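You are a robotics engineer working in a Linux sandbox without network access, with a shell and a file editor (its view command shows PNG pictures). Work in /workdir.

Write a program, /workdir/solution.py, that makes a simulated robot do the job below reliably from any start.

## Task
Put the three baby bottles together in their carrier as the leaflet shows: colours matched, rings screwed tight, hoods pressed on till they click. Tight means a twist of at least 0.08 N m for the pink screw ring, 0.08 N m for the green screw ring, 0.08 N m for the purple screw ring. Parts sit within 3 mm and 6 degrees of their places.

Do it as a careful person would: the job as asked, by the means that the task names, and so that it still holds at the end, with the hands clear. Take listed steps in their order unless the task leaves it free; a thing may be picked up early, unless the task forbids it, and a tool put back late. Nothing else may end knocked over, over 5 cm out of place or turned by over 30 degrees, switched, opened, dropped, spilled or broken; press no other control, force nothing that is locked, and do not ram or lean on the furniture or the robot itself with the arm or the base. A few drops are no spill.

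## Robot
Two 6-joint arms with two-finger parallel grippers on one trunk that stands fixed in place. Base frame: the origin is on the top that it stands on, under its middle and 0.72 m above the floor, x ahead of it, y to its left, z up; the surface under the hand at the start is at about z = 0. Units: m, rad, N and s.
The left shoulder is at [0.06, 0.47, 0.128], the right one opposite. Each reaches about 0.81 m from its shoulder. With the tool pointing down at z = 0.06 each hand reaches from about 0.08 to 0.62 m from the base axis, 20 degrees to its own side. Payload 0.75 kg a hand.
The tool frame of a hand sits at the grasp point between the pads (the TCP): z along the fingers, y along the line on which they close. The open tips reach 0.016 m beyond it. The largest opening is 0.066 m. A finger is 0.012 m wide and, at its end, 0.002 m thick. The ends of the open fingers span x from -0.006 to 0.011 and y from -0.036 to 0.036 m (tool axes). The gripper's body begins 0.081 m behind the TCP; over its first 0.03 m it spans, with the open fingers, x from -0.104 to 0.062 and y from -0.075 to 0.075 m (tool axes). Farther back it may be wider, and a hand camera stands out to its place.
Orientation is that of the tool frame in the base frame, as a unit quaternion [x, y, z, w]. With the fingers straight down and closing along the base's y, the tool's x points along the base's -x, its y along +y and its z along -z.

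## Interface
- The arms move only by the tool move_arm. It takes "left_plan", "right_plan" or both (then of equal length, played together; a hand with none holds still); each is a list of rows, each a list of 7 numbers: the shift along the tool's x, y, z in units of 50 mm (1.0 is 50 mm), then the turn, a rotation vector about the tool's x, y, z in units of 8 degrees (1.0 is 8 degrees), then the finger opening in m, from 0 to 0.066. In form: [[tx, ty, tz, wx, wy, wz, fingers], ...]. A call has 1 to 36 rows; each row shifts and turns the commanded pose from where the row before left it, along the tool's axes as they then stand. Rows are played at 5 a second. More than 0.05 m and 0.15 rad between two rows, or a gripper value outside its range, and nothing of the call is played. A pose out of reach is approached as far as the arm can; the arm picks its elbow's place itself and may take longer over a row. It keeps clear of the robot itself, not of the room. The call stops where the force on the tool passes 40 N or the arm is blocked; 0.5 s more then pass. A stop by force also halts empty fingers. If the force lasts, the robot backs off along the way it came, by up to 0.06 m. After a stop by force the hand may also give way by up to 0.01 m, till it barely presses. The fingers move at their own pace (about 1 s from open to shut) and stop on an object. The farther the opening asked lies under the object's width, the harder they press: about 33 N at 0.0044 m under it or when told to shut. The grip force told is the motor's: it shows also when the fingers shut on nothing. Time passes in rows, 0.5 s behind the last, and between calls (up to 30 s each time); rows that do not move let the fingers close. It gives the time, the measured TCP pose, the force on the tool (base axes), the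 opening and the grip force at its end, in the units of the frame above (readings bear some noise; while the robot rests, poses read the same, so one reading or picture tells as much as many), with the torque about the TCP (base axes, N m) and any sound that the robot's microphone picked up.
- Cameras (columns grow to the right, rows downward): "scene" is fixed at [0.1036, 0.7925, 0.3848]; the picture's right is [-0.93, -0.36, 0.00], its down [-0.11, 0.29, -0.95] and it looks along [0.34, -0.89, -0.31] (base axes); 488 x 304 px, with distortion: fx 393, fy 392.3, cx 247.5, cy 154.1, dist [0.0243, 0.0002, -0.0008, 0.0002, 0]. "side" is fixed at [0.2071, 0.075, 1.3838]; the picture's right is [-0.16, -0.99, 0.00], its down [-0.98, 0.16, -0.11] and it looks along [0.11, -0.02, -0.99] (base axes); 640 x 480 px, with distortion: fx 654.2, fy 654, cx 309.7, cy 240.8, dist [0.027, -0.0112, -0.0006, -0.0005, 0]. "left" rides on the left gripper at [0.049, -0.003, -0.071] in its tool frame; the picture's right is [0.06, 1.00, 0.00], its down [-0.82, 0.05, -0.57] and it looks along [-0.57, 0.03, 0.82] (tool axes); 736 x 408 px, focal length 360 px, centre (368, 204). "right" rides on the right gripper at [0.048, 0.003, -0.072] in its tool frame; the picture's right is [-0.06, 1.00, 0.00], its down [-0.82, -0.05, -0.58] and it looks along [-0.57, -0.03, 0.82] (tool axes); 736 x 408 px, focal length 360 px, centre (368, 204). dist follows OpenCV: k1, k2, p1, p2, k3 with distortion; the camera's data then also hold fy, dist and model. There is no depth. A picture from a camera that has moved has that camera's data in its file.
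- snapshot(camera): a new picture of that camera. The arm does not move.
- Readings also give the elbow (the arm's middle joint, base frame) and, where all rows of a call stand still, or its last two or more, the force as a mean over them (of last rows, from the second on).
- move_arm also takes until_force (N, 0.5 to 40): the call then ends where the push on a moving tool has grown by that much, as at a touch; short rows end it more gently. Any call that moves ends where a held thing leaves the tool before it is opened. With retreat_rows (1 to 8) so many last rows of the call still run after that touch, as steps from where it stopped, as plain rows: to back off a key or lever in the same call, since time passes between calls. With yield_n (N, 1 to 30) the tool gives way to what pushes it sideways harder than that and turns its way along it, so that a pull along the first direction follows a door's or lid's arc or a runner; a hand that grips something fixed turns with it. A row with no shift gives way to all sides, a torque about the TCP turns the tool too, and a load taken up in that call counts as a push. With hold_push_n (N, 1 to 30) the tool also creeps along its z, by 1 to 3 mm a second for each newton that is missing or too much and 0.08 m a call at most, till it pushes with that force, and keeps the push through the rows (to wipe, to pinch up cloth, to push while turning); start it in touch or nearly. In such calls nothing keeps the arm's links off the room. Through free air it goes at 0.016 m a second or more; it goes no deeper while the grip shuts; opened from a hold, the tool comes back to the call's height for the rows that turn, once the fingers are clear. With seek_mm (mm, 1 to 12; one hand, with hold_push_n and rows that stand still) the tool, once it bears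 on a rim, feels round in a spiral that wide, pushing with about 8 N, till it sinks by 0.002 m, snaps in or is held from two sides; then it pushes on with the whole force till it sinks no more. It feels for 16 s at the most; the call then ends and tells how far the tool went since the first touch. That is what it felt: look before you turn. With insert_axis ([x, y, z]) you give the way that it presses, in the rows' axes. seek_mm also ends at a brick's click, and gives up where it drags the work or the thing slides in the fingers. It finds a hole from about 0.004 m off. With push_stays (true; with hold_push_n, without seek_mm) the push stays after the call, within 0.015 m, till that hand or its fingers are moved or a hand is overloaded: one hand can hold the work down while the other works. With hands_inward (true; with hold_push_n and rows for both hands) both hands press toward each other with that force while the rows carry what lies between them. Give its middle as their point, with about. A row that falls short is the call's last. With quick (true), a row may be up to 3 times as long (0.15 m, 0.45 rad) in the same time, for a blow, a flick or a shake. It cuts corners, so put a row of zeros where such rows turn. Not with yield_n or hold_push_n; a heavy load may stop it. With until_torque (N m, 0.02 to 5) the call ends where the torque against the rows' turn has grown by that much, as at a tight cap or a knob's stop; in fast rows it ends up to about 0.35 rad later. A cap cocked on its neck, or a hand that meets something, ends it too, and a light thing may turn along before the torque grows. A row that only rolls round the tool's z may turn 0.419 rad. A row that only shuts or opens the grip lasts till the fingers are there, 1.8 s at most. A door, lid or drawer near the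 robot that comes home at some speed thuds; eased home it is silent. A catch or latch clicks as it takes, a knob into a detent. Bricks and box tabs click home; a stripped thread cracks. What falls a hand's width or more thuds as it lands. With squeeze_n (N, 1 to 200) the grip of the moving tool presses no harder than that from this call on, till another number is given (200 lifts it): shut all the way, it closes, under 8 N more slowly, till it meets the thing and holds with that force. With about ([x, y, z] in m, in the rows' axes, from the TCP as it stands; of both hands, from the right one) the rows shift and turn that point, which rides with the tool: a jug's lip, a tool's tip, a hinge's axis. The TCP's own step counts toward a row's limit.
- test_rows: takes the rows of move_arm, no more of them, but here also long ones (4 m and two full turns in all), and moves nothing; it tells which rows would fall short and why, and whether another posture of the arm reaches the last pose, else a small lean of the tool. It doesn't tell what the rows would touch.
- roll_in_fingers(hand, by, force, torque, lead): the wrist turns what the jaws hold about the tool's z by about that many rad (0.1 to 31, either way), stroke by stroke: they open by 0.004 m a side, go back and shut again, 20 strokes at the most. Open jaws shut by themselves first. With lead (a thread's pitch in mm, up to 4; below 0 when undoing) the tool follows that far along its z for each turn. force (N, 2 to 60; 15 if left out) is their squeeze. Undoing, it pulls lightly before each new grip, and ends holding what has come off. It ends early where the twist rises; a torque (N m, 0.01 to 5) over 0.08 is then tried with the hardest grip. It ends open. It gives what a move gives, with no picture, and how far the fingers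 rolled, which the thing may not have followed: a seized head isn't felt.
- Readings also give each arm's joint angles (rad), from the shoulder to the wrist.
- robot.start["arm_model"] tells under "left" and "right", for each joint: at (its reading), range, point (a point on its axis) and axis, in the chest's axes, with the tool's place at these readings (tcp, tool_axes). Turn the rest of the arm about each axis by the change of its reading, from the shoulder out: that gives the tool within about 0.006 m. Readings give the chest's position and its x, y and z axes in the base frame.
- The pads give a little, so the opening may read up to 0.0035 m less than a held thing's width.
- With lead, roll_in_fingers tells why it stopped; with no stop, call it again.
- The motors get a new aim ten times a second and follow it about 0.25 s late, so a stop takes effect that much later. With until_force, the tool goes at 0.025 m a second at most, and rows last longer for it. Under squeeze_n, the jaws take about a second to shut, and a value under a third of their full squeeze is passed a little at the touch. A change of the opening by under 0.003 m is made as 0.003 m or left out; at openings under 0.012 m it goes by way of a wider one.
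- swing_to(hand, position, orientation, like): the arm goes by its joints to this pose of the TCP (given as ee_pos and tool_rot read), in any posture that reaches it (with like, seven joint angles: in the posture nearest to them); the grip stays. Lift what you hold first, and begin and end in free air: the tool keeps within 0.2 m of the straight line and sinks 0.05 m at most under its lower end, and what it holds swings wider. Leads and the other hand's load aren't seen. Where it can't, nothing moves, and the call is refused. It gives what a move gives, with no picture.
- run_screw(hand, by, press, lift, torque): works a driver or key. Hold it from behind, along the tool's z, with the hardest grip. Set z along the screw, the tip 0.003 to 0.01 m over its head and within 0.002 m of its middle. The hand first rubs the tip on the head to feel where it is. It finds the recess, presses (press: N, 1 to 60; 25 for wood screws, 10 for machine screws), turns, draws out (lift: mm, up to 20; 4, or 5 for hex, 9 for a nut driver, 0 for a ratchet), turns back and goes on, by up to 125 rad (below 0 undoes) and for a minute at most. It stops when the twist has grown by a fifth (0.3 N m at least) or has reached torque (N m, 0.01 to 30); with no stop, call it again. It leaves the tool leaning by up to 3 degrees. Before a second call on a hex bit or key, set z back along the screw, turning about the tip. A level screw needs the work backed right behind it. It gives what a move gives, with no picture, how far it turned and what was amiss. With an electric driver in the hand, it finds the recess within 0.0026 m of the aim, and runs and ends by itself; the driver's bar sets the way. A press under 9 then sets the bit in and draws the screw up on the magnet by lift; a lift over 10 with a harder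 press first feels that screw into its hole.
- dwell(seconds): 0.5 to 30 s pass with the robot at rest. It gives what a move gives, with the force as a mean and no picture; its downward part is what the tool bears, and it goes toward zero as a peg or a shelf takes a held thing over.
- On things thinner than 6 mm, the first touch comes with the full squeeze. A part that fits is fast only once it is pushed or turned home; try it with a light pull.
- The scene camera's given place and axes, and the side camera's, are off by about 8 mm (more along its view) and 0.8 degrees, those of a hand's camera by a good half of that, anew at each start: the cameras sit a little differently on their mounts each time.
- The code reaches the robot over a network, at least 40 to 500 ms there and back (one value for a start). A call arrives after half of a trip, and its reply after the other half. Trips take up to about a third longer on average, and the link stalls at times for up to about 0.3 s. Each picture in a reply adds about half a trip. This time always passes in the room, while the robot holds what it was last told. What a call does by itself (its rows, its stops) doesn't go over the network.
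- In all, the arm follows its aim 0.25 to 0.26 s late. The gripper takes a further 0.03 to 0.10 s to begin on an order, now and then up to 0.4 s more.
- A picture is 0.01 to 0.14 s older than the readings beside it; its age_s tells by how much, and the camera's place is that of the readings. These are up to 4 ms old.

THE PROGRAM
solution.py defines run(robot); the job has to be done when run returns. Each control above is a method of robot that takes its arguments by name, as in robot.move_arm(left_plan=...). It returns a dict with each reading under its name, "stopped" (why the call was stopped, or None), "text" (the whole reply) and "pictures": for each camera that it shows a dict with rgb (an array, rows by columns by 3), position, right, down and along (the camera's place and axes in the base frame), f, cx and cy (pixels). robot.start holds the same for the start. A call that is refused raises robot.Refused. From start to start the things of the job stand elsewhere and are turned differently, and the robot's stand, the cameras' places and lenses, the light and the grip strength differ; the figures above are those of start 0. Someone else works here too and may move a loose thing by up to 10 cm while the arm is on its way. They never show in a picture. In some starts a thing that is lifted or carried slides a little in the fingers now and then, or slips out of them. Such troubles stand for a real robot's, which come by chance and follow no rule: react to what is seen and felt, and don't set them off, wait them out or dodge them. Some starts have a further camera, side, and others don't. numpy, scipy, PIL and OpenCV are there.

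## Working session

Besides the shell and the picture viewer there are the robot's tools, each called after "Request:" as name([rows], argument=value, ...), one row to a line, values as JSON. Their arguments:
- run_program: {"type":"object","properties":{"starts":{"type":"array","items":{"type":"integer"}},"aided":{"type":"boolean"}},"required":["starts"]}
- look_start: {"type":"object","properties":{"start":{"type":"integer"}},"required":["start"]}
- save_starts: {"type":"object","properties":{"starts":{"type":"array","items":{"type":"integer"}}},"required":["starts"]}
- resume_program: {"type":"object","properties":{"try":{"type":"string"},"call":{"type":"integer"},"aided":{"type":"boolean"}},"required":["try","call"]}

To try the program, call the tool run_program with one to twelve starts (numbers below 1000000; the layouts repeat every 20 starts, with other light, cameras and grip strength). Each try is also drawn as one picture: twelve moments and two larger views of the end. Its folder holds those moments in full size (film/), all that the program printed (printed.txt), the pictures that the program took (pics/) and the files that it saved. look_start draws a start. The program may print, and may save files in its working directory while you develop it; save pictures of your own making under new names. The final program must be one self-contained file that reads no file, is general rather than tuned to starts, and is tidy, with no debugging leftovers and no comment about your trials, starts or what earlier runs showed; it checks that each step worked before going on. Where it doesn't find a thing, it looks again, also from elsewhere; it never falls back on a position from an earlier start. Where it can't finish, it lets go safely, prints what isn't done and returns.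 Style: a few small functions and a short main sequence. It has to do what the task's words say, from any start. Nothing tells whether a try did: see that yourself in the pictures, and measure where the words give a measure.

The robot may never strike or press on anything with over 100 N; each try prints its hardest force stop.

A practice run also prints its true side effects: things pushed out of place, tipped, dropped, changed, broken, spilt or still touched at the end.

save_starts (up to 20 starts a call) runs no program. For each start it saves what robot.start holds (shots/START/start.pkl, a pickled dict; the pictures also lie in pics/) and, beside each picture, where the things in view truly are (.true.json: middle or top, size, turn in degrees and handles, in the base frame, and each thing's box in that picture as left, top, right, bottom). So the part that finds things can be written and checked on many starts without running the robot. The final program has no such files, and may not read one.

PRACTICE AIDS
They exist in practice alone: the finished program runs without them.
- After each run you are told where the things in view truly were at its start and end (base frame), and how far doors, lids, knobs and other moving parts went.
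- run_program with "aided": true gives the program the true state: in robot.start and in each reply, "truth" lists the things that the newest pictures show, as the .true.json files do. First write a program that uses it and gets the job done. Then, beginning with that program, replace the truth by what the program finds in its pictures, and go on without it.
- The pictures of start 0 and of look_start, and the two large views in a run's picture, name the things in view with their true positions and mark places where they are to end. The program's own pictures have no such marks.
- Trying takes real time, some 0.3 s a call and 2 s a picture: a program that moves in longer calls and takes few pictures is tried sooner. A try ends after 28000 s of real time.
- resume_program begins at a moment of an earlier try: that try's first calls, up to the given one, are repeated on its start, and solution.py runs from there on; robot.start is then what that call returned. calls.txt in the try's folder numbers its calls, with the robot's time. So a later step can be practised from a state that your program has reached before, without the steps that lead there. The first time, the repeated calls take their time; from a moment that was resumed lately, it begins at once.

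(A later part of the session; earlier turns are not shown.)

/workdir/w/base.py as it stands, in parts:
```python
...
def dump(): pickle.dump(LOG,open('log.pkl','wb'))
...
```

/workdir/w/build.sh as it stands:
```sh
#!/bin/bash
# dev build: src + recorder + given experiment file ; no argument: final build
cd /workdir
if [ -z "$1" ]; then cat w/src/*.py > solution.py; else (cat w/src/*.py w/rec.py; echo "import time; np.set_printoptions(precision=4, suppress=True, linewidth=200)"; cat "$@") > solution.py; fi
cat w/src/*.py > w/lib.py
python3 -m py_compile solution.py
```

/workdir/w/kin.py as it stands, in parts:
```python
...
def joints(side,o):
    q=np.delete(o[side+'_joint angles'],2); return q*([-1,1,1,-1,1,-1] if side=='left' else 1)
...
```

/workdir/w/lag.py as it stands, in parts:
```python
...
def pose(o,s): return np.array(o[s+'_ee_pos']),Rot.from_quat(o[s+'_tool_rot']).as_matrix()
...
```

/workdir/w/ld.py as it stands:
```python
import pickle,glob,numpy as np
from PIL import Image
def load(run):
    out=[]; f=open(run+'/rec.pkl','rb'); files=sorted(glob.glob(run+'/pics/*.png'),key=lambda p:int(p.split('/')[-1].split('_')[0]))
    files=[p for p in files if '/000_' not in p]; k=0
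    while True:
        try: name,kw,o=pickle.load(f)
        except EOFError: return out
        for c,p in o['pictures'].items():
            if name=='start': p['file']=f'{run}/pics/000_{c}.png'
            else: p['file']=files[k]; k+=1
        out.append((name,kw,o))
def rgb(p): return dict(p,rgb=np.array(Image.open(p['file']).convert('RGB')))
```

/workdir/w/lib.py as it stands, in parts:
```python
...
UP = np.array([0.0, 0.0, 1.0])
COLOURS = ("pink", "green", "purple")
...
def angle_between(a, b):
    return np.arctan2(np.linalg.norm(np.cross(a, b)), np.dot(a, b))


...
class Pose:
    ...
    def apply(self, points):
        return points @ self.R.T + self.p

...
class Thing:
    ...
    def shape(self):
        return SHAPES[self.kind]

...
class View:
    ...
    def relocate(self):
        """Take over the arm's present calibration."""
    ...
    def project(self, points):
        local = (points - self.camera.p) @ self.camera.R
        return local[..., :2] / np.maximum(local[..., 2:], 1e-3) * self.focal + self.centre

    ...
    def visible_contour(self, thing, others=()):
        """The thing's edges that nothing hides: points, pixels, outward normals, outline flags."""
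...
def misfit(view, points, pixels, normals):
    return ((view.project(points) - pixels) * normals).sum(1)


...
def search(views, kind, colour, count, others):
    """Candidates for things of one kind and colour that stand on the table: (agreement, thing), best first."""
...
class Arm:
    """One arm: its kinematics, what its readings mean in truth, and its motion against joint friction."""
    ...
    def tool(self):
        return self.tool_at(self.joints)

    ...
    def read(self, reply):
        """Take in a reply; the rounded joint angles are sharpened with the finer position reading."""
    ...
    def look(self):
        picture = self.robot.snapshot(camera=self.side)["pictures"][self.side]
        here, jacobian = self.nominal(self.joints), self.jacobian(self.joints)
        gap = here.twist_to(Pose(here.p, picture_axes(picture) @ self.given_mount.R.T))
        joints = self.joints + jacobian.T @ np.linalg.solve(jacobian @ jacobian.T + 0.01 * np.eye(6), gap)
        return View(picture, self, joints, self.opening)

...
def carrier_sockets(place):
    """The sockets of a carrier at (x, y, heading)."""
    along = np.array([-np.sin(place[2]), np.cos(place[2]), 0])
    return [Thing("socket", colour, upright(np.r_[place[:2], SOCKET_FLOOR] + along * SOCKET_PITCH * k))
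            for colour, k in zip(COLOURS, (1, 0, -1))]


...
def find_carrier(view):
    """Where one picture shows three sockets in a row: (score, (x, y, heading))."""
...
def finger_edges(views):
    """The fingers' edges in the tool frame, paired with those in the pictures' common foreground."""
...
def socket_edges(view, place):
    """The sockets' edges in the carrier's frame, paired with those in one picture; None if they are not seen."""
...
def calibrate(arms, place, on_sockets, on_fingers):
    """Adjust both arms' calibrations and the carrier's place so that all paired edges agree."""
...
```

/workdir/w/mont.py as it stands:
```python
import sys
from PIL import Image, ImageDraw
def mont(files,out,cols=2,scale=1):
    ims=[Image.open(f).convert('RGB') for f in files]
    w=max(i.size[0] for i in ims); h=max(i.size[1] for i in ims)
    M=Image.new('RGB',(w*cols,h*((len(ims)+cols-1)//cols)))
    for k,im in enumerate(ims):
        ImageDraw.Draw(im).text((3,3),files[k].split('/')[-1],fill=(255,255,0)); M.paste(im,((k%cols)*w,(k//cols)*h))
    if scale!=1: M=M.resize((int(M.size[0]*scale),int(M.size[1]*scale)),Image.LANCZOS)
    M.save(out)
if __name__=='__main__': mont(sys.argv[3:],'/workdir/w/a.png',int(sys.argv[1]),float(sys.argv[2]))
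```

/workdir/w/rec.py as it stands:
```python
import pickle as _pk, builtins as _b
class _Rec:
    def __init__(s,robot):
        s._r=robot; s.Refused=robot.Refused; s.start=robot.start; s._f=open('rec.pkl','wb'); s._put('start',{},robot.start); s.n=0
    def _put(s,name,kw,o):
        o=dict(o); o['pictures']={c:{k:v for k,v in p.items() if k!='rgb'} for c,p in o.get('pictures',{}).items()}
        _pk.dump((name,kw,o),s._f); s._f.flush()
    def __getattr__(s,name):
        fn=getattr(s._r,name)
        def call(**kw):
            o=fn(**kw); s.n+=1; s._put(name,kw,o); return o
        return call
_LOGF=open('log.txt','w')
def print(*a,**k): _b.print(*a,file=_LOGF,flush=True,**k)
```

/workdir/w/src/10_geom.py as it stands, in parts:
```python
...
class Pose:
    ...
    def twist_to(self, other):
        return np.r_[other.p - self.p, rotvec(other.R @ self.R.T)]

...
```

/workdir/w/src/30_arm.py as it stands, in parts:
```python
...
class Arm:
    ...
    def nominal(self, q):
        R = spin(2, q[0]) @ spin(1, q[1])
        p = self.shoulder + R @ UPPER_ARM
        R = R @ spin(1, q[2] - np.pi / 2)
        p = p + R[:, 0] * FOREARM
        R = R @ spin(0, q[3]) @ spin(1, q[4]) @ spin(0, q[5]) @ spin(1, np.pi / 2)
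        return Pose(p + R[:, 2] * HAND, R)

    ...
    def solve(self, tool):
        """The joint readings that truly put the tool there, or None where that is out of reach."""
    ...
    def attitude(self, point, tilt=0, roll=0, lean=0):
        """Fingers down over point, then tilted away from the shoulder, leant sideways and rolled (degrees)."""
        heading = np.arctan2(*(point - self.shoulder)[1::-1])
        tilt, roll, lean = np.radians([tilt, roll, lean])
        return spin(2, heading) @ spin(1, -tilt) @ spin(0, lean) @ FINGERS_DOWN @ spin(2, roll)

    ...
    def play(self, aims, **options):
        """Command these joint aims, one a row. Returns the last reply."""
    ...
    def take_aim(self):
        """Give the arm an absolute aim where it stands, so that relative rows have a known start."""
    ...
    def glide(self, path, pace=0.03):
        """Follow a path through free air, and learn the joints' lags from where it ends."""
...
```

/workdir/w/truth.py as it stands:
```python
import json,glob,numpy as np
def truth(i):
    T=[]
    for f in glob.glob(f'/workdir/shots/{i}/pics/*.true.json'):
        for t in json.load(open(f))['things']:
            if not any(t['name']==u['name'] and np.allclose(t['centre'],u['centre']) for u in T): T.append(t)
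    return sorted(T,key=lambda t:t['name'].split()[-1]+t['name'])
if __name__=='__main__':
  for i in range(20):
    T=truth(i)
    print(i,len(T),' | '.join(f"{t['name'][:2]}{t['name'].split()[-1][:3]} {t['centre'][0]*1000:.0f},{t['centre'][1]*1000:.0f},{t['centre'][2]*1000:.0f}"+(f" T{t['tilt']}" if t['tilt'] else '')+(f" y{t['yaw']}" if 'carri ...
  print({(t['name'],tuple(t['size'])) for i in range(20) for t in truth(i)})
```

```bash
cd /workdir; cat runs/005_start0/log.txt | cut -c1-190; head -8 runs/005_start9/log.txt| cut -c1-200; grep -c none runs/005*/log.txt
```

```text
time_s: 0.8
left_ee_pos: [0.3658, 0.2028, 0.2165]
left_tool_rot: [0.001, 1.0, 0.011, -0.011]
left_contact_force: [1.6, -0.7, 3.8]
left_wrist_torque: [-0.04, 0.0, -0.01]
left_opening: 0.066
left_grip_f [-0.0888 -6.4401 -1.3625 -0.0434  0.1694  0.    ]
time_s: 1.6
left_ee_pos: [0.3658, 0.2028, 0.2163]
left_tool_rot: [0.001, 1.0, 0.011, -0.011]
left_contact_force: [0.9, -0.5, 3.4]
left_wrist_torque: [-0.03, -0.03, 0.0]
left_opening: 0.066
left_grip_f [-0.5293 -8.7194 -0.4316 -0.2137 -0.637   0.    ]
0.6127908546629602 [0.372  0.018  6.2134] 0.25342321395874023
left [0.2957 0.0553 0.295 ] err [  1.1391 -12.8394 -14.6512  -2.102    3.1939  -2.9154] lag [ -5.1397  -4.8394 -22.6512   0.898    6.1939  -6.9154]
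left [0.2659 0.0438 0.1882] err [ -1.5866 -14.1903  -0.0437   8.8478  -1.8311  -4.9214] lag [ -7.182  -30.3475   1.9495  10.5865  -6.1937 -10.6707]
left [0.3718 0.0905 0.1574] err [ 0.1486 -1.7265 -9.1224 -4.564  -3.1279  4.3039] lag [  3.1486  -1.4301 -25.9131  -6.2556   1.7885   7.6959]
left [0.2779 0.1618 0.1804] err [ 0.4993  9.603  -4.8947 -6.0379 -0.3883 -4.7035] lag [ -6.048  -15.0683  -2.9278   1.0095  -5.8496   1.2708]
left [0.3359 0.023  0.1521] err [  0.6814 -11.9717   9.8119  -0.551   -7.516    3.8964] lag [ -5.5663 -12.7112 -12.4522   2.8737  -4.4763  -4.8057]
left [0.2468 0.0621 0.2471] err [-0.6966 -7.754  -0.1284  6.0517  1.0479 -1.4656] lag [ -6.5355 -26.6635  -1.0983   9.1458  -0.4221   1.6866]
left [0.3904 0.081  0.1979] err [-1.9382  0.1335  1.5319 -4.1294  1.4522  1.586 ] lag [  1.151   -7.789  -14.845   -8.5594  -4.2421   3.8588]
left [0.4264 0.1466 0.2573] err [ 3.2704 -4.5594  7.003   1.1907 -6.2665  2.6979] lag [  5.1967 -12.4019  -8.4549  -5.717   -7.1078  -3.6664]
left [0.3428 0.025  0.2166] err [  3.8081  21.0588 -43.3741  -6.8748  29.1157   0.2494] lag [ -2.4487  10.4807 -54.6302  -0.1496  24.5145  -4.4962]
left [0.4058 0.3028 0.3075] err [  1.3681  -5.3143   9.8208   3.0153 -20.3426   3.063 ]
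left [0.3209 0.343  0.3122] err [ 0.1284  6.7248 -4.3695 -4.2411  6.4423 -3.2077]
left [0.1902 0.1091 0.3123] err [ -1.7028 -18.7911  30.8908   2.1296 -12.7298   0.3691]
left [0.1723 0.3277 0.3118] err [ 8.26   13.422  -8.5102  0.7696  3.6986  2.9087]
0 0 [ 0.5  0.4  1.6 -7.  -2.3 -0.2] [ 2.2 -6.   5.7 -3.  -6.8  3. ] lag [ -3.4 -12.1   2.9  -2.5  -6.6  -1.4]
0 1 [-1.3 -1.5  4.2 -8.4 -1.7 -0.3] [-2.7 -6.1 -2.8 -3.   1.  -2. ] lag [  7.  -20.7  -2.2  -4.3  -2.8   2.9]
0 2 [-0.5  1.   3.5 -1.6  0.7 -0.7] [ 1.  -6.6 -0.6 -2.1  6.4  2. ] lag [ -4.4 -24.3 -19.7  -6.3  -0.6  -2.4]
0 3 [-0.5  1.4  2.4  0.9  0.8  0.8] [ 0.7 -5.8  1.2 -0.2  5.7  0. ] lag [  8.8 -23.4 -18.2  -5.7  -1.3   3.7]
1 0 [-1.3  0.6 -2.1  2.7  7.2 -1.3] [ 0.5  1.2  4.1 -4.8  1.3  3. ] lag [-4.2 -8.5  1.4 -5.  -1.9 -0.2]
1 1 [ 0.9  0.2  0.5  1.7 -3.3 -2. ] [ 0.6  0.5 -2.4  3.2  1.2  2. ] lag [ 4.8 -8.5 -2.6 -2.4  2.6  5.7]
1 2 [ 0.7  0.   0.7 -3.  -5.7 -1.9] [ 0.5 -2.7  2.5  2.1 -5.7  2. ] lag [  5.2 -11.4 -16.2  -0.9  -3.2   6.9]
1 3 [-0.4 -0.2  1.6 -2.3  1.2 -1. ] [ 0.3 -2.2 -2.2 -2.9  3.3  2. ] lag [  5.5 -29.4  -3.8  -4.7   0.8   8.9]
2 0 [ 0.1 -0.  -0.4  1.   0.5  6.2] [-0.5  1.1 -0.7  2.   0.7 -7. ] lag [ -5.7 -29.6  -3.7   0.3   0.2  -8.4]
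2 1 [-0.8 -0.3 -0.7 -0.4  4.9  4.3] [-0.5  1.2 -0.1 -3.   1.2 -5. ] lag [ -5.4 -10.9 -12.2  -2.7  -2.9  -6.4]
2 2 [-0.5 -0.  -0.7  0.5  4.1  4.7] [-0.1  1.1  0.1 -1.9  1.4 -5. ] lag [ -5.5  -9.8 -12.2  -4.4  -2.7  -9.4]
2 3 [-0.5  0.4 -0.7  3.7  2.9 -4.6] [ 0.3  1.2 -0.5 -1.7  3.9  5. ] lag [ -5.2  -8.6 -12.6  -5.4   1.2  -2.4]
3 0 [-0.7 -0.2 -0.2 -1.  -0.1  0.6] [-1.3 -1.5  3.1  0.1 -2.5 -2. ] lag [ -7.5 -32.6  -0.3   1.6  -2.6  -7.6]
3 1 [-0.3 -0.7  0.3 -1.5 -0.1  0.8] [-1.1  0.5 -1.6 -0.2 -0.2 -2. ] lag [ -8.7 -31.4  -3.2   1.4  -1.8  -9.6]
3 2 [-0.4  0.8 -0.2  5.4  1.  -0.6] [-0.6  0.1 -0.3  2.   5.3  0. ] lag [ -9.3  -9.8 -17.3  -1.4   3.6  -9.6]
3 3 [-0.4 -0.1 -0.1 -4.8  0.1 -2.5] [ 0.4 -3.5  6.5 -3.4 -7.   3. ] lag [ -8.6 -13.4 -10.7  -1.8  -6.   -6.6]
4 0 [ 1.1  1.1 -0.1 -0.2 -2.9  0.5] [ 2.2 -2.5  4.8  1.6 -4.2  2. ] lag [ -6.6 -36.    3.9   1.2  -5.2  -7.6]
4 1 [ 1.2  0.  -0.2 -4.3 -1.3  0.5] [ 2.7 -0.5  2.1 -2.2 -5.8  2. ] lag [  5.7 -35.5   4.2  -1.1  -9.3   9.1]
4 2 [ 0.9 -0.2  0.6 -4.3  0.2  0. ] [ 2.3  0.7 -2.6 -3.4 -1.3  2. ] lag [  5.3 -34.6   0.7  -5.7  -4.8  11.1]
4 3 [-0.8  0.9 -0.2  2.6  6.7  2.7] [ 1.1  0.2 -0.8 -3.1  6.9 -2. ] lag [  6.4  -9.1 -18.5  -5.4   2.6   9.1]
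5 0 [ 1.6 -0.7  1.8 -0.1 -1.8  2.7] [  0.9   4.2 -12.4   1.8   7.   -2. ] lag [-6.5 -5.  -7.7 -2.4  2.4 -8.6]
5 1 [ 1.2 -0.7  1.4 -3.5 -2.  -3.1] [ 1.6  1.6 -6.5 -2.   0.9  5. ] lag [  5.9  -7.6 -24.7  -3.1   5.6  -2.8]
5 2 [-0.1  0.2 -1.6 -3.2 -0.8 -1.8] [  1.   -2.5   9.6  -2.2 -10.1   3. ] lag [  5.3 -10.8 -12.4  -5.4  -4.8   7.5]
5 3 [ 0.7  0.  -2.3  1.9 -1.4  0.1] [ 0.2  2.6  3.6  2.3 -5.5 -0. ] lag [  5.1 -32.7   0.8  -3.1  -5.9   6.3]
[[ -6.8806 -33.7584 -16.295   -3.983    1.8172  -4.7745]
 [  4.5422  -7.3831  -8.1545  -0.3972  -0.7925   6.2828]]
right [ 0.2954 -0.0222  0.2922] err [  1.2992   7.542  -59.4333  -1.0875  24.9335   2.7432] lag [  4.2992  15.542  -67.4333  -4.0875  27.9335   6.7432]
right [ 0.2651 -0.0091  0.1816] err [ -2.5134 -24.0064  -3.0905  -1.4882  -0.115   -7.4188] lag [  1.2661 -30.5118  -5.8674  -5.1407  -1.0492  -1.7729]
right [ 0.3722 -0.0527  0.153 ] err [ -1.4051 -15.9579   1.1844   0.8194 -11.2441   2.2968] lag [ -4.223   -3.4327 -26.0156   3.8194   6.716   -2.9032]
right [ 0.2836 -0.129   0.1776] err [ 2.7087  2.031  -1.1923  3.6141  0.3754 -5.4046] lag [  4.9801 -18.8783  -5.8235  -0.9313  -0.6279  -9.2265]
right [0.3352 0.0078 0.1504] err [ 3.1614 -5.9268 -1.3168 -3.562  -4.9874  3.8686] lag [  7.0581  -2.9763 -27.8062  -5.9389   6.2263   5.0632]
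right [ 0.2505 -0.0344  0.2453] err [ 4.7623 -9.8487 -0.1682 -2.4019 -5.4843  8.9747] lag [ 10.5558 -29.5394  -5.5148  -6.9161   2.7369   1.91  ]
right [ 0.3942 -0.0444  0.1946] err [ 1.1984 -4.0649  0.4147  2.9955  8.5816  2.2608] lag [ -2.4625  -4.6705 -26.8647   6.4871   7.8036   0.5809]
right [ 0.4315 -0.1094  0.2569] err [-2.5874 -7.3118 14.413  -1.5626 -1.3821 -2.1513] lag [ -5.5293 -10.3563 -12.6176   3.7263   3.5486   1.3645]
right [ 0.331  -0.0035  0.2113] err [-5.2505 -0.0631 -9.5049  2.9126  0.9742 10.5156] lag [  3.4003  -7.4947 -14.9524  -3.0427   5.3451  12.7406]
right [ 0.4094 -0.2711  0.3079] err [ 0.7164 -5.0664 13.8564 -0.9584 -6.5883 -3.0704]
right [ 0.3187 -0.3112  0.3136] err [-4.2294  9.1628 -3.4887  4.8575 -3.7889 -7.1291]
right [ 0.1819 -0.102   0.3072] err [ 3.8929 -3.1345  8.0438 -3.9358 -3.5463  1.6887]
right [ 0.1762 -0.2958  0.3147] err [ 0.7515 13.666   1.4615  1.5544  1.4182  2.1104]
0 0 [ 0.6 -1.2 -3.2 -8.2  1.5  2.3] [-1.2  4.9  2.  -3.1  0.6 -3. ] lag [-6.  -7.7 -2.  -3.5 -3.6 -2.9]
0 1 [ 1.1  0.2 -0.  -1.  -2.6  2.5] [-0.8  2.3 -3.3 -1.9  0.2 -3. ] lag [-6.3 -7.3 -6.2 -2.3  1.2 -4.7]
0 2 [ 1.2  1.2  1.9  6.1 -6.7  0.5] [ 0.1 -1.2 -3.  -1.6 -4.7 -0. ] lag [ -5.8  -9.4 -12.2  -3.1  -3.5  -4.7]
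0 3 [-0.   0.3  1.3  2.3  0.9 -0.8] [-0.4 -0.9 -2.7  2.2  2.4 -0. ] lag [ -6.2 -15.9 -14.9  -0.9  -1.5  -4.7]
1 0 [-0.6  0.6  0.1 -1.4  0.9  1.5] [ 1.5  2.  -4.  -0.   3.7 -0. ] lag [ 8.2 -6.1 -8.9 -1.8  1.3  4.3]
1 1 [-0.6 -0.4  1.4  2.6  0.8 -0.4] [-0.2 -4.6  3.2  2.1 -0.4 -0. ] lag [  7.4 -11.5 -16.5   0.3   0.5   4.3]
1 2 [-0.1  0.1  3.8  5.6 -1.3 -0.6] [-0.4 -5.4 -2.9  2.   2.9 -0. ] lag [  7.  -22.4 -10.1  -0.4   2.7   4.3]
1 3 [ 0.1 -0.2  2.3  2.7 -3.9  0.4] [ 0.2 -4.8  0.9 -1.8 -0.5 -0. ] lag [ -5.6 -21.8 -16.9  -2.2   0.1   4.3]
2 0 [-0.4  0.9 -0.3  0.6 -2.5  0.7] [ 2.5  0.7  0.2 -2.2 -2.7  2. ] lag [ -4.3 -29.7  -4.1  -3.7  -1.6   6.3]
2 1 [ 0.7  0.1  0.5  2.4 -0.1  1.1] [-1.8  0.2 -1.8  2.  -0.5 -3. ] lag [ 5.2 -9.5 -5.9  1.3 -1.   2.5]
2 2 [ 0.5 -0.   0.4  3.   0.9 -0.2] [-2.  -0.3 -0.7  2.9 -1.  -2. ] lag [ -7.3  -9.8 -17.9   0.1  -1.7  -4.9]
2 3 [-0.4 -0.6 -1.7 -2.1  3.5 -0.8] [-0.7  0.3  4.5  1.7 -1.  -0. ] lag [ -8.  -29.7 -13.1  -1.2  -1.8  -4.1]
3 0 [ 1.7  1.6 -1.1  0.6 -0.8  0.8] [-1.2  7.4 -6.8  0.2 -1.5 -2. ] lag [  5.2  -1.9 -11.9  -1.6  -1.8   1.7]
3 1 [ 0.6  0.8  0.1 -2.2  1.3 -0. ] [-0.   5.  -8.  -0.2  5.5 -0. ] lag [ -7.   -4.3 -26.   -1.8   4.4  -4.1]
3 2 [-0.2 -0.1  0.1 -3.3  2.8 -1.7] [ 0.3  2.1 -4.  -0.   6.2  2. ] lag [ -6.8  -4.2 -22.   -1.8   3.8  -2.1]
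3 3 [-0.  -0.7 -0.2  0.9  3.8  1.8] [-2.7 -1.3  2.3  5.   0.4 -5. ] lag [  3.5  -6.4 -18.2   3.1  -2.   -1.3]
4 0 [-0.5  0.2  1.6  4.4 -6.  -2.9] [ 2.3 -6.4  6.3 -3.3 -7.1  5. ] lag [ -5.  -35.2  -2.9  -2.2  -5.    5.7]
4 1 [-0.3 -0.3  0.4 -3.3  0.7 -1.3] [ 0.8  0.7 -3.1 -2.1  5.3  2. ] lag [  5.4 -31.9  -8.5  -1.6   3.2   5.7]
4 2 [-1.1 -0.3  1.3 -1.8 -0.7  1.6] [ 1.8 -2.8  0.1 -1.7  3.7  0. ] lag [  6.9 -11.4 -15.1  -2.5  -0.4   4.9]
4 3 [-1.5 -0.8 -1.8 -8.8  6.4  3.1] [ 1.2  1.9  1.1  0.1  7.9 -2. ] lag [  6.2 -30.3 -14.1  -2.4   6.1   2.9]
5 0 [ 0.6  1.1 -1.5  3.6 -1.7 -1.7] [ 0.2  2.2  2.   0.2 -8.1  2. ] lag [ -7.2 -28.9  -5.3  -2.2  -7.   -1.1]
5 1 [ 0.9  1.   4.   9.4 -8.4 -1.6] [ 0.4 -4.5 -3.9 -1.7 -4.2  2. ] lag [  4.4  -8.4 -10.   -1.9  -8.    6.9]
5 2 [-1.6 -2.6 -2.4 -6.9  7.7  1.5] [-1.4 -4.7 14.   3.   0.9 -3. ] lag [  3.  -34.5 -13.2   0.7  -5.4   3.9]
5 3 [ 0.7  0.1 -1.5  0.8 -0.8 -0.9] [-0.9  1.   3.4 -0.2 -5.6 -0. ] lag [ -8.2 -31.8  -5.1  -1.4  -0.7  -3.1]
[[ -7.0809 -32.1658 -18.8002  -0.5138  -6.4601  -3.0863]
 [  3.5317  -8.0797  -6.9762  -1.3647   1.5317   5.1344]]
time_s: 0.9
left_ee_pos: [0.2818, 0.0622, 0.2598]
left_tool_rot: [0.004, 1.0, 0.014, -0.008]
left_contact_force: [1.8, -3.3, 5.6]
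left_wrist_torque: [0.11, 0.04, 0.01]
left_opening: 0.066
left_grip_fo [ 0.7849 -5.3311 -6.167  -1.6804  2.4302  0.    ]
time_s: 2.0
runs/005_start0/log.txt:0
runs/005_start1/log.txt:0
runs/005_start11/log.txt:0
runs/005_start9/log.txt:0
```

```bash
cd /workdir; ls runs/005_start0/pics | head -50 | tr '\n' ' '; python3 w/mont.py 5 0.42 $(ls runs/005_start0/pics/*.png | grep -v 000_)
```

```text
000_left.json 000_left.png 000_right.json 000_right.png 000_scene.json 000_scene.png 000_side.json 000_side.png 006_left.json 006_left.png 008_left.json 008_left.png 011_left.json 011_left.png 013_left.json 013_left.png 016_left.json 016_left.png 018_left.json 018_left.png 020_left.json 020_left.png 023_left.json 023_left.png 025_left.json 025_left.png 028_left.json 028_left.png 030_left.json 030_left.png 032_left.json 032_left.png 035_left.json 035_left.png 037_left.json 037_left.png 085_right.json 085_right.png 087_right.json 087_right.png 090_right.json 090_right.png 092_right.json 092_right.png 095_right.json 095_right.png 097_right.json 097_right.png 099_right.json 099_right.png 
```

View /workdir/w/a.png

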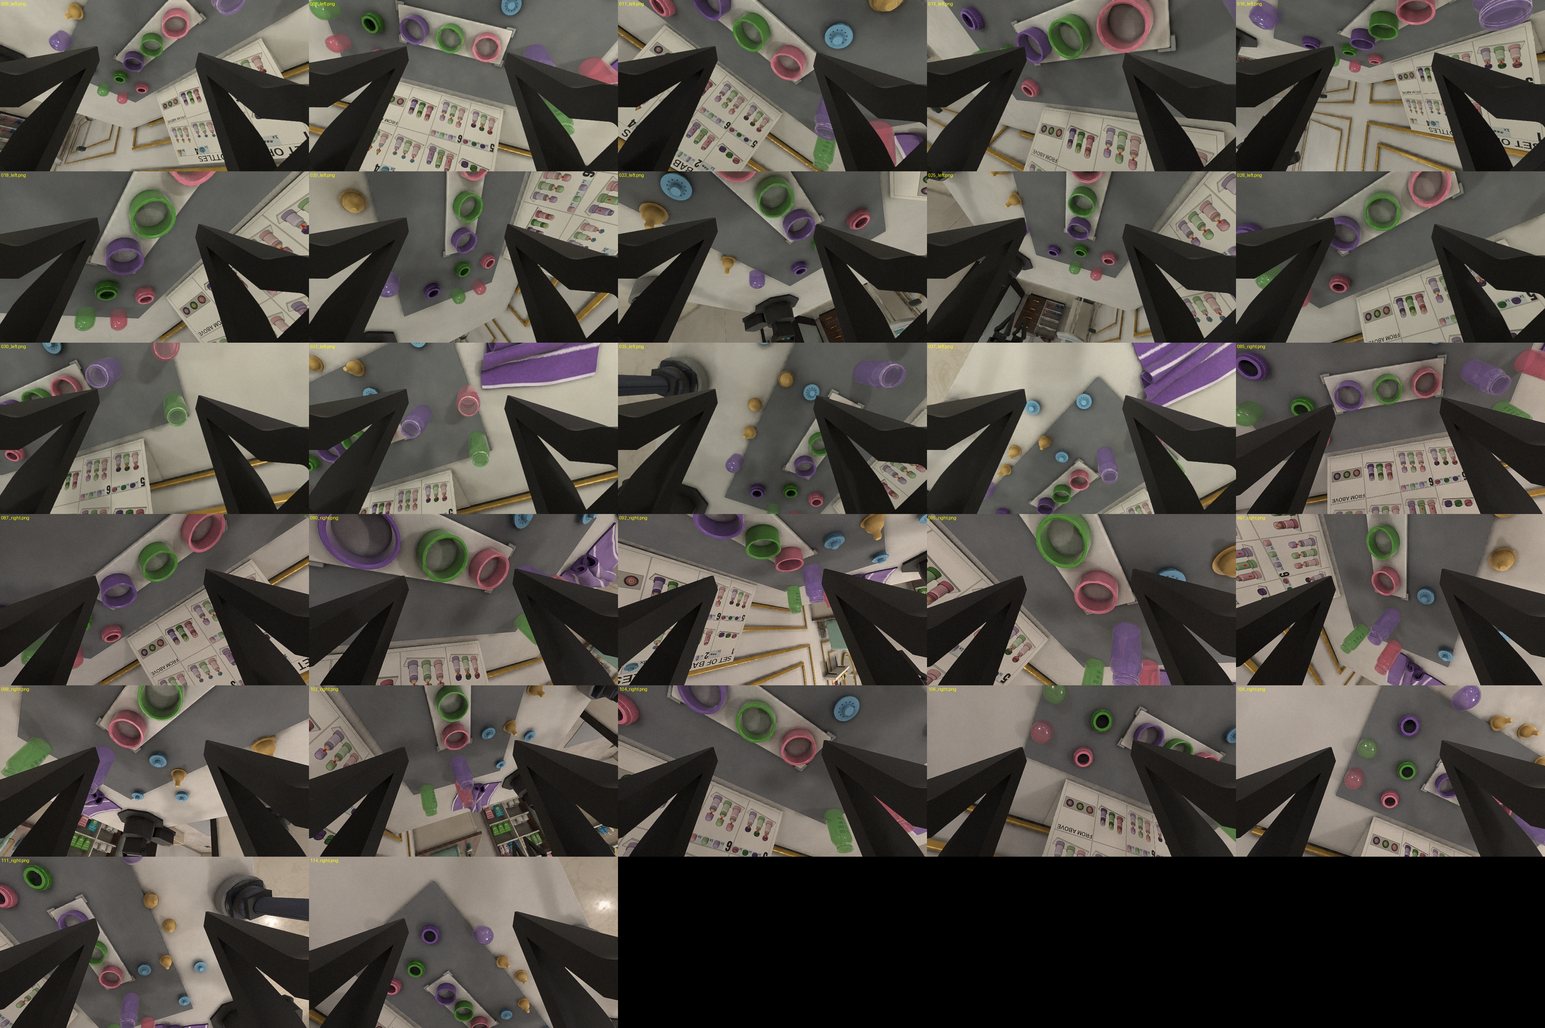

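```bash
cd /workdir
cat > w/off.py <<'E'
import sys; sys.path.insert(0,'/workdir/w')
from lib import *
import lib, time
from ld import load,rgb
from truth import truth
np.set_printoptions(precision=4,suppress=True,linewidth=200)
class Fake:
    def __init__(s,start): s.start=start
    def snapshot(s,camera): return {'pictures':{camera:rgb(s.next['pictures'][camera])}}
def views_of(run,calib=None):
    R=load(run); f=Fake(R[0][2]); arms=[Arm(f,'left'),Arm(f,'right')]; V=[]
    if calib is not None:
        for a,c in zip(arms,calib): a.calibration=c.copy()
    for k,(name,kw,o) in enumerate(R[1:]):
        if name=='snapshot':
            a=arms[kw['camera']=='right']; f.next=o; v=a.look(); v.file=o['pictures'][kw['camera']]['file']; v.call=k+1; V.append(v)
        else:
            for a in arms: a.read(o)
    return arms,V
def draw(view,things,others=(),scale=1,box=None):
    im=np.clip(view.image*255/np.percentile(view.image,99.5),0,255).astype(np.uint8)
    x0,y0,x1,y1=box or (0,0,*view.size)
    im=cv2.resize(im[y0:y1,x0:x1],None,fx=scale,fy=scale,interpolation=cv2.INTER_CUBIC)
    for t in things:
        for p in view.visible_contour(t,[o for o in (*others,*things) if o is not t])[1]:
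            u=np.round((p-[x0,y0]+.5)*scale-.5).astype(int)
            if 0<=u[0]<im.shape[1] and 0<=u[1]<im.shape[0]: cv2.circle(im,tuple(map(int,u)),0 if scale<3 else 1,(255,255,0),-1)
    return im
def crop(view,things,others=(),half=60,size=300,marks=True):
    c=np.round(view.project(np.mean([t.middle for t in things],0))).astype(int); c=np.clip(c,half,view.size-half)
    return cv2.resize(draw(view,things if marks else [],others,max(1,round(size/2/half)),(c[0]-half,c[1]-half,c[0]+half,c[1]+half)),(size,size),interpolation=cv2.INTER_AREA)
def show(ims,cols):
    h=max(i.shape[0] for i in ims); w=max(i.shape[1] for i in ims); M=np.zeros((h*((len(ims)+cols-1)//cols),w*cols,3),np.uint8)
    for k,i in enumerate(ims): M[k//cols*h:k//cols*h+i.shape[0],k%cols*w:k%cols*w+i.shape[1]]=i
    cv2.imwrite('/workdir/w/a.png',M[...,::-1])
E
cat > w/t.py <<'E'
from off import *
import pickle
for run in sys.argv[1:]:
    i=int(run.split('start')[1])%20
    arms,V=views_of(run); t=time.time()
    score,place=find_carrier(V[0]); 
    fing=[finger_edges([v for v in V if v.arm is a]) for a in arms]
    print(run,score,place,[len(f[1]) for f in fing],[np.median(abs(misfit(f[0],f[0].tool.apply(f[1]),*f[2:]))) for f in fing],time.time()-t)
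    cal=V[:10]+V[14:23]
    for rnd in range(2):
        S=[socket_edges(v,place) for v in cal]; print([0 if s is None else len(s[1]) for s in S],time.time()-t)
        place,res=calibrate(arms,place,[s for s in S if s],fing); print(place,res,time.time()-t)
        for v in V: v.relocate()
    for a in arms: print((a.calibration*1000).round(1))
    pickle.dump(([a.calibration for a in arms],place),open(run+'/cal.pkl','wb'))
    known=carrier_sockets(place); T=truth(i)
    for kind,colours,n in (('bottle',COLOURS,1),('ring',COLOURS,1),('hood',COLOURS,1),('valve',['blue'],3),('teat',['amber'],3)):
        for c in colours:
            F=search(V,kind,c,n,known); out=[]
            for s,th in F:
                tt=min((u for u in T if kind in u['name'].split()[-1]),key=lambda u:np.linalg.norm(u['centre']-th.middle))
                out.append(f"{s:.2f} {((th.middle-tt['centre'])*1000).round(1)} t{np.degrees(angle_between(th.pose.axis,UP)):.0f}/{tt['tilt']}")
            print(c,kind,' | '.join(out)); known+=[th for s,th in F[:n]]
    print(time.time()-t)
E
cd w; python3 t.py ../runs/005_start0 ../runs/005_start9
```

```text
../runs/005_start0 0.6127908546629602 [0.372  0.018  6.2134] [116, 115] [np.float64(0.04949079058782635), np.float64(0.07003746478284545)] 0.46211957931518555
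[494, 493, 409, 429, 441, 370, 382, 355, 375, 379, 488, 459, 422, 411, 306, 330, 260, 308, 409] 1.681321382522583
[ 0.3868 -0.0121  6.2788] 0.2922411043913369 2.499643564224243
[497, 493, 408, 430, 443, 371, 382, 354, 374, 381, 492, 459, 421, 409, 307, 330, 261, 310, 409] 3.363497734069824
[ 0.3869 -0.0121  6.2789] 0.2931280296076666 4.1412012577056885
[  6.5   3.    1.  -34.1 -38.1 -37.9  -2.6   1.1   2.   -2.2   3.8  -3.5   5.2  -7.3  -0.8   1.9  -3.2]
[-21.5  -1.1  -2.9  38.2  29.   17.3   2.5  -1.    0.1   3.2   5.3  -0.6   1.8   4.9  -2.4  -1.5   3.6]
pink bottle 0.80 [ 3.2 -2.7  0.8] t0/0 | 0.29 [ 121.  -415.1   -1.5] t3/0 | 0.25 [  95.7 -528.5   -0.9] t2/0
green bottle 0.91 [ 3.6 -2.7 -0.8] t0/0 | 0.29 [  18.5 -412.2   -0.9] t1/0 | 0.23 [   8.7 -530.9   -1.9] t2/0
purple bottle 0.93 [ 2.9 -2.1 -0.3] t0/0 | 0.31 [ -84.4 -463.8   -0.5] t2/0 | 0.22 [-192.2 -377.7   -1.5] t6/0
pink ring 0.93 [-0.3 -2.2 -0.4] t2/0 | 0.54 [ -18.4 -118.2    3.5] t11/0 | 0.23 [  -1.3 -151.7   -8.8] t11/0
green ring 0.87 [ 0.  -1.3 -0.5] t1/0 | 0.58 [ 92.6 -67.4   0.9] t9/0 | 0.20 [ 102.4 -101.3    2.1] t11/0
purple ring 0.87 [-0.1 -1.4 -0.1] t1/0 | 0.49 [-107.    82.5    4.6] t7/0 | 0.45 [-165.8  672.9   -3.2] t15/0
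pink hood 0.85 [-0.2 -2.9 -0.3] t2/0 | 0.84 [-0.  -2.8 -0.3] t2/0 | 0.83 [-0.1 -2.7 -0.2] t1/0
green hood 0.94 [ 0.2 -1.9  0.5] t2/0 | 0.92 [ 0.3 -2.1  0.4] t1/0 | 0.92 [ 0.2 -2.   0.3] t2/0
purple hood 0.79 [-0.3 -1.1  2.1] t14/13 | 0.47 [ 36.4 636.7  -3.5] t17/13 | 0.34 [166.  576.4  -0.5] t15/13
blue valve 0.93 [ 3.1 -0.9  0.8] t3/0 | 0.84 [ 2.2 -1.8 -0.3] t0/0 | 0.83 [ 3.4 -1.5 -0.3] t1/0 | 0.82 [ 3.4 -1.5 -0.4] t1/0 | 0.68 [ 3.7 -2.9 -1.5] t13/0
amber teat 0.89 [ 2.6 -1.2  1. ] t1/0 | 0.84 [ 2.  -0.8  0.9] t15/16 | 0.84 [ 2.6 -1.6  0.5] t0/0 | 0.60 [  7.4 -10.8  -0. ] t35/0
9.240134239196777
../runs/005_start9 0.6426696500019614 [ 0.376 -0.114  0.   ] [115, 110] [np.float64(0.07706074811347284), np.float64(0.10608149857417801)] 0.41507911682128906
[473, 497, 388, 378, 394, 316, 332, 375, 366, 391, 490, 394, 460, 442, 338, 335, 320, 346, 407] 1.4215853214263916
[ 0.3872 -0.1081  0.006 ] 0.2912641559754245 1.994309902191162
[471, 497, 387, 378, 396, 316, 329, 374, 367, 391, 488, 393, 459, 440, 338, 335, 320, 346, 404] 2.804600715637207
[ 0.3872 -0.1081  0.0061] 0.2898941817155303 3.397838592529297
[-0.8 -2.7  4.6 16.5 -8.8 10.7 -0.7 -0.9  1.4  5.   0.9 -2.5  4.6 -0.9 -0.3  6.7 -8.1]
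[ -3.4  -2.1   3.8  17.3 -19.8  27.1   0.7   0.9   1.8   0.2   5.8  -2.7  -1.5  10.2 -10.3  -6.7   2.2]
pink bottle 0.81 [ 0.3  2.7 -0.3] t0/0 | 0.81 [ 0.3  2.7 -0.4] t0/0 | 0.22 [-135.  -548.7   -0.4] t5/0
green bottle 0.92 [ 1.   2.4 -0.3] t0/0 | 0.57 [ 4.1  5.7 -2.5] t6/0 | 0.16 [ -55.2 -452.3   -1.6] t4/0
purple bottle 0.88 [0.4 2.2 0.5] t1/0 | 0.24 [-199.1 -395.    -0.4] t6/0 | 0.21 [-208.9 -563.4    0.1] t4/0
pink ring 0.91 [ 2.6  2.8 -0.6] t0/0 | 0.57 [-133.8  -26.5    4.9] t13/0 | 0.31 [-131.2  -48.8   -5. ] t19/0
green ring 0.76 [ 2.8  2.8 -0.5] t1/0 | 0.59 [-57.1  72.7   5.3] t12/0 | 0.15 [-45.1  41.7  -2.6] t24/0
purple ring 0.85 [2.7 1.6 0.6] t1/0 | 0.60 [ 33.3 875.7   2. ] t23/0 | 0.56 [  -4.3 -166.7    5. ] t18/0
pink hood 0.89 [3.9 1.8 1.5] t3/0 | 0.89 [3.8 1.9 1.6] t3/0 | 0.68 [3.3 6.  4.4] t6/0
green hood 0.91 [3.  2.8 1. ] t2/0 | 0.83 [3.1 3.  1.2] t1/0 | 0.23 [ 46.9 -34.8  -2.7] t13/0
purple hood 0.92 [4.3 2.  1.6] t2/0 | 0.68 [-109.9  881.3   -5.1] t10/0 | 0.64 [-99.2 653.   -3.8] t15/0
blue valve 0.90 [3.1 1.1 0.4] t0/0 | 0.89 [2.9 1.  0.6] t3/0 | 0.88 [ 2.1  1.4 -0.3] t2/0 | 0.86 [ 2.1  1.3 -0. ] t25/28
amber teat 0.94 [ 1.4 -0.  -0.6] t1/0 | 0.90 [ 1.4  1.2 -0.3] t0/0 | 0.83 [ 2.8  1.2 -0.1] t1/0 | 0.68 [ 5.  -3.4  1.6] t15/0 | 0.61 [ 8.1 11.6 -2.9] t35/0
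8.231218338012695
```

```bash
cd /workdir
cp w/t.py w/t_cal.py
cat > w/x_fric.py <<'E'

def run(robot):
    robot=_Rec(robot)
    arms=[Arm(robot,'left'),Arm(robot,'right')]
    for a in arms: a.take_aim()
    def park(a):
        p=np.array([.25,np.sign(a.shoulder[1])*.40,.27]); a.glide([a.solve(Pose(p,a.attitude(p,5)))])
    park(arms[1]); a=arms[0]; out=[]
    for p,tilt in (([.385,.0,.17],20),([.3,.25,.2],0)):
        p=np.array(p); q=a.solve(Pose(p,a.attitude(p,tilt))); a.glide([q]); base=a.aim.copy()
        seq=list(range(0,45,3))+list(range(45,-45,-3))+list(range(-45,1,3))
        for s in seq:
            a.play([base+s/1000]*2); out.append((0,a.aim.copy(),a.joints.copy(),a.reply['left_contact_force']))
        a.read(robot.dwell(seconds=5)); out.append((1,a.aim.copy(),a.joints.copy(),a.reply['left_contact_force']))
        for s in list(np.arange(0,12,.75)):
            a.play([base+s/1000]); out.append((2,a.aim.copy(),a.joints.copy(),a.reply['left_contact_force']))
        a.read(robot.dwell(seconds=5)); out.append((1,a.aim.copy(),a.joints.copy(),a.reply['left_contact_force']))
    _pk.dump(out,open('fric.pkl','wb'))
E
w/build.sh w/x_fric.py
```

```text
(no output)
```

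Request:
run_program(starts=[0])

```text
start 0: the program ran to its end; ended at 174 s after 163 calls; force stops 0; side effects: none; picture: runs/006_start0/film.png
truly, at the start (base frame, m): pink baby bottle middle [0.378, 0.329, 0.06], turned 96.0 degrees; air valve middle [0.29, 0.102, 0.021], turned -95.0 degrees; rubber teat middle [0.188, -0.073, 0.025], turned 162.0 degrees; green baby bottle middle [0.508, 0.31, 0.06], turned -66.0 degrees; air valve middle [0.134, 0.166, 0.013], turned -31.0 degrees; rubber teat middle [0.175, 0.008, 0.021], turned -76.0 degrees; purple baby bottle middle [0.381, 0.196, 0.06], turned 102.0 degrees; air valve middle [0.22, 0.273, 0.021], turned -133.0 degrees; rubber teat middle [0.221, 0.103, 0.029], turned 169.0 degrees; pink screw ring middle [0.5, -0.215, 0.02], turned -94.0 degrees; pink bottle hood middle [0.479, -0.33, 0.031], turned -77.0 degrees; green screw ring middle [0.4, -0.215, 0.02], turned -92.0 degrees; green bottle hood middle [0.389, -0.331, 0.031], turned -48.0 degrees; purple screw ring middle [0.298, -0.266, 0.02], turned -25.0 degrees; purple bottle hood middle [0.189, -0.183, 0.028], turned -33.0 degrees; bottle carrier middle [0.385, -0.01, 0.026], turned -90.0 degrees
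truly, at the end (base frame, m): pink baby bottle middle [0.378, 0.329, 0.06], turned 96.0 degrees; air valve middle [0.29, 0.102, 0.021], turned -95.0 degrees; rubber teat middle [0.188, -0.073, 0.025], turned 162.0 degrees; green baby bottle middle [0.508, 0.31, 0.06], turned -66.0 degrees; air valve middle [0.134, 0.166, 0.013], turned -31.0 degrees; rubber teat middle [0.175, 0.008, 0.021], turned -76.0 degrees; purple baby bottle middle [0.381, 0.196, 0.06], turned 102.0 degrees; air valve middle [0.22, 0.273, 0.021], turned -133.0 degrees; rubber teat middle [0.221, 0.103, 0.029], turned 169.0 degrees; pink screw ring middle [0.5, -0.215, 0.02], turned -94.0 degrees; pink bottle hood middle [0.479, -0.33, 0.031], turned -77.0 degrees; green screw ring middle [0.4, -0.215, 0.02], turned -92.0 degrees; green bottle hood middle [0.389, -0.331, 0.031], turned -48.0 degrees; purple screw ring middle [0.298, -0.266, 0.02], turned -25.0 degrees; purple bottle hood middle [0.189, -0.183, 0.028], turned -33.0 degrees; bottle carrier middle [0.385, -0.01, 0.026], turned -90.0 degrees
```

```bash
cd /workdir; python3 -c "import matplotlib" ; cat > w/plot.py <<'E'
import numpy as np,cv2
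def panel(series,title='',w=500,h=300):
    im=np.full((h,w,3),255,np.uint8); X=np.concatenate([s[0] for s in series]); Y=np.concatenate([s[1] for s in series])
    x0,x1,y0,y1=X.min(),X.max()+1e-9,Y.min(),Y.max()+1e-9
    for k,(x,y) in enumerate(series):
        c=[(200,0,0),(0,130,0),(0,0,220),(0,0,0),(200,0,200),(0,160,160)][k%6]
        P=np.column_stack([45+(np.array(x)-x0)/(x1-x0)*(w-55),h-20-(np.array(y)-y0)/(y1-y0)*(h-40)]).astype(np.int32)
        cv2.polylines(im,[P],False,c,1)
        for p in P: cv2.circle(im,tuple(map(int,p)),2,c,-1)
    for t,p in ((title,(60,12)),(f'{y1:.3g}',(0,25)),(f'{y0:.3g}',(0,h-20)),(f'{x0:.3g}',(40,h-4)),(f'{x1:.3g}',(w-45,h-4))): cv2.putText(im,t,p,0,.4,(0,0,0),1)
    return im
E
cat > w/t.py <<'E'
from off import *; from plot import panel; import pickle
o=pickle.load(open('../runs/006_start0/fric.pkl','rb')); n=len(o)//2
ims=[]
for j in range(6):
    S=[]
    for part in (o[:n],o[n:]):
        A=np.array([r[1] for r in part])*1000; Q=np.array([r[2] for r in part])*1000
        S.append((np.arange(n),(A-Q)[:,j]))
    ims.append(panel(S,f'lag j{j+1}'))
show(ims,3)
for r in o[58:n]: print(r[0],((r[1]-o[0][1])*1000).round(1)[0],((r[2]-o[0][2])*1000).round(1))
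E
cd w; python3 t.py
```

```text
0 -6.0 [-17.7  -2.3 -25.7  -8.6  -2.9  -5. ]
0 -3.0 [-15.2  -1.9 -23.2  -2.1  -2.7  -5. ]
0 0.0 [-12.4   3.3 -23.3   3.5   6.2  -1. ]
1 0.0 [-11.6   4.7 -21.4   3.1   6.4  -1. ]
2 0.0 [-11.4   4.9 -21.2   3.2   6.4  -1. ]
2 0.8 [-11.5   5.4 -19.8   3.2   6.5  -1. ]
2 1.5 [-10.9   5.3 -17.9   3.4   4.5   0. ]
2 2.2 [-10.1   5.1 -14.5   3.    1.1   0. ]
2 3.0 [ -7.6  10.7 -16.2   1.1  15.    4. ]
2 3.8 [ -6.8  10.8 -16.    0.1  15.2   4. ]
2 4.5 [ -5.7  10.2 -13.9   0.4   9.6   6. ]
2 5.2 [ -6.   10.1 -11.5   3.3   9.1   6. ]
2 6.0 [-4.9 10.2 -6.5  3.   6.9  7. ]
2 6.8 [-5.   9.9 -5.4  5.  10.1  7. ]
2 7.5 [-4.9 10.1 -5.5  5.  10.   7. ]
2 8.2 [-2.7 10.6 -6.2  5.1  9.1 11. ]
2 9.0 [-2.5 10.8 -6.   5.2  9.1 11. ]
2 9.8 [ 0.2 10.6 -4.1  5.4  8.2 13. ]
2 10.5 [-0.1 13.2 -3.7 12.  18.7 14. ]
2 11.2 [ 0.1 13.4 -3.8 12.  18.6 13. ]
1 11.2 [ 0.9 14.8 -5.5 12.3 19.1 13. ]Traceback (most recent call last):
  File "<string>", line 1, in <module>
    import matplotlib
ModuleNotFoundError: No module named 'matplotlib'
```

View /workdir/w/a.png

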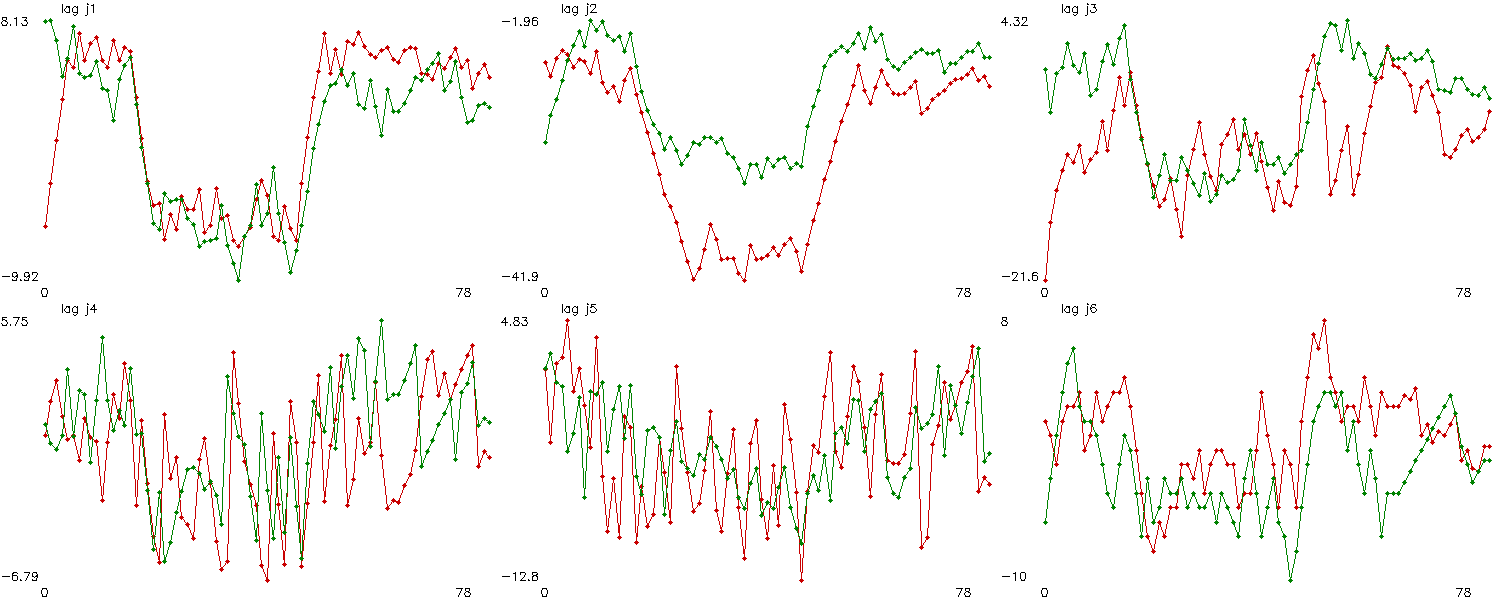

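```bash
cd /workdir/w; cat > t.py <<'E'
from off import *; from plot import panel; import pickle
o=pickle.load(open('../runs/006_start0/fric.pkl','rb')); n=len(o)//2
R=load('../runs/006_start0'); a=Arm(Fake(R[0][2]),'left')
ims=[]
E=np.array([a.nominal(r[2]).twist_to(a.nominal(r[1])) for r in o])*1000
for j in range(6): ims.append(panel([(np.arange(n),E[:n,j]),(np.arange(n),E[n:,j])],'lag '+'x y z rx ry rz'.split()[j]))
show(ims,3)
print(R[-5][1]); print(R[-5][2]['text'])
E
python3 t.py
```

```text
{'left_plan': [[0.005359524274092253, 0.0076790826066164275, 0.009264566835064936, -0.005107941757410148, 0.016177883655252818, 0.0006082867283053109, 0.066]]}
time_s: 166.4
left_ee_pos: [0.2981, 0.2579, 0.1918]
left_tool_rot: [0.361, 0.932, 0.009, -0.017]
left_contact_force: [1.4, -3.3, 3.6]
left_wrist_torque: [0.12, 0.07, 0.13]
left_opening: 0.066
left_grip_force: 0.1
left_joint angles: [0.731, -0.098, 0.0, 1.806, -0.005, 1.473, -0.007]
left_elbow: [0.0822, 0.45, 0.4324]
right_ee_pos: [0.2469, -0.4025, 0.2639]
right_tool_rot: [-0.176, 0.984, 0.007, 0.039]
right_contact_force: [0.5, 0.7, 0.1]
right_wrist_torque: [-0.04, 0.02, 0.0]
right_opening: 0.066
right_grip_force: 0.0
right_joint angles: [0.346, -0.572, 0.0, 1.974, 0.002, 1.663, -0.01]
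right_elbow: [-0.0462, -0.508, 0.4119]
left joints allow a turn about the tool's z of: [2.967, -2.967]
chest position: [0.0, -0.0001, 0.1279]
chest axes: [[1.0, 0.0, 0.0], [0.0, 1.0, 0.0], [0.0, 0.0, 1.0]]
```

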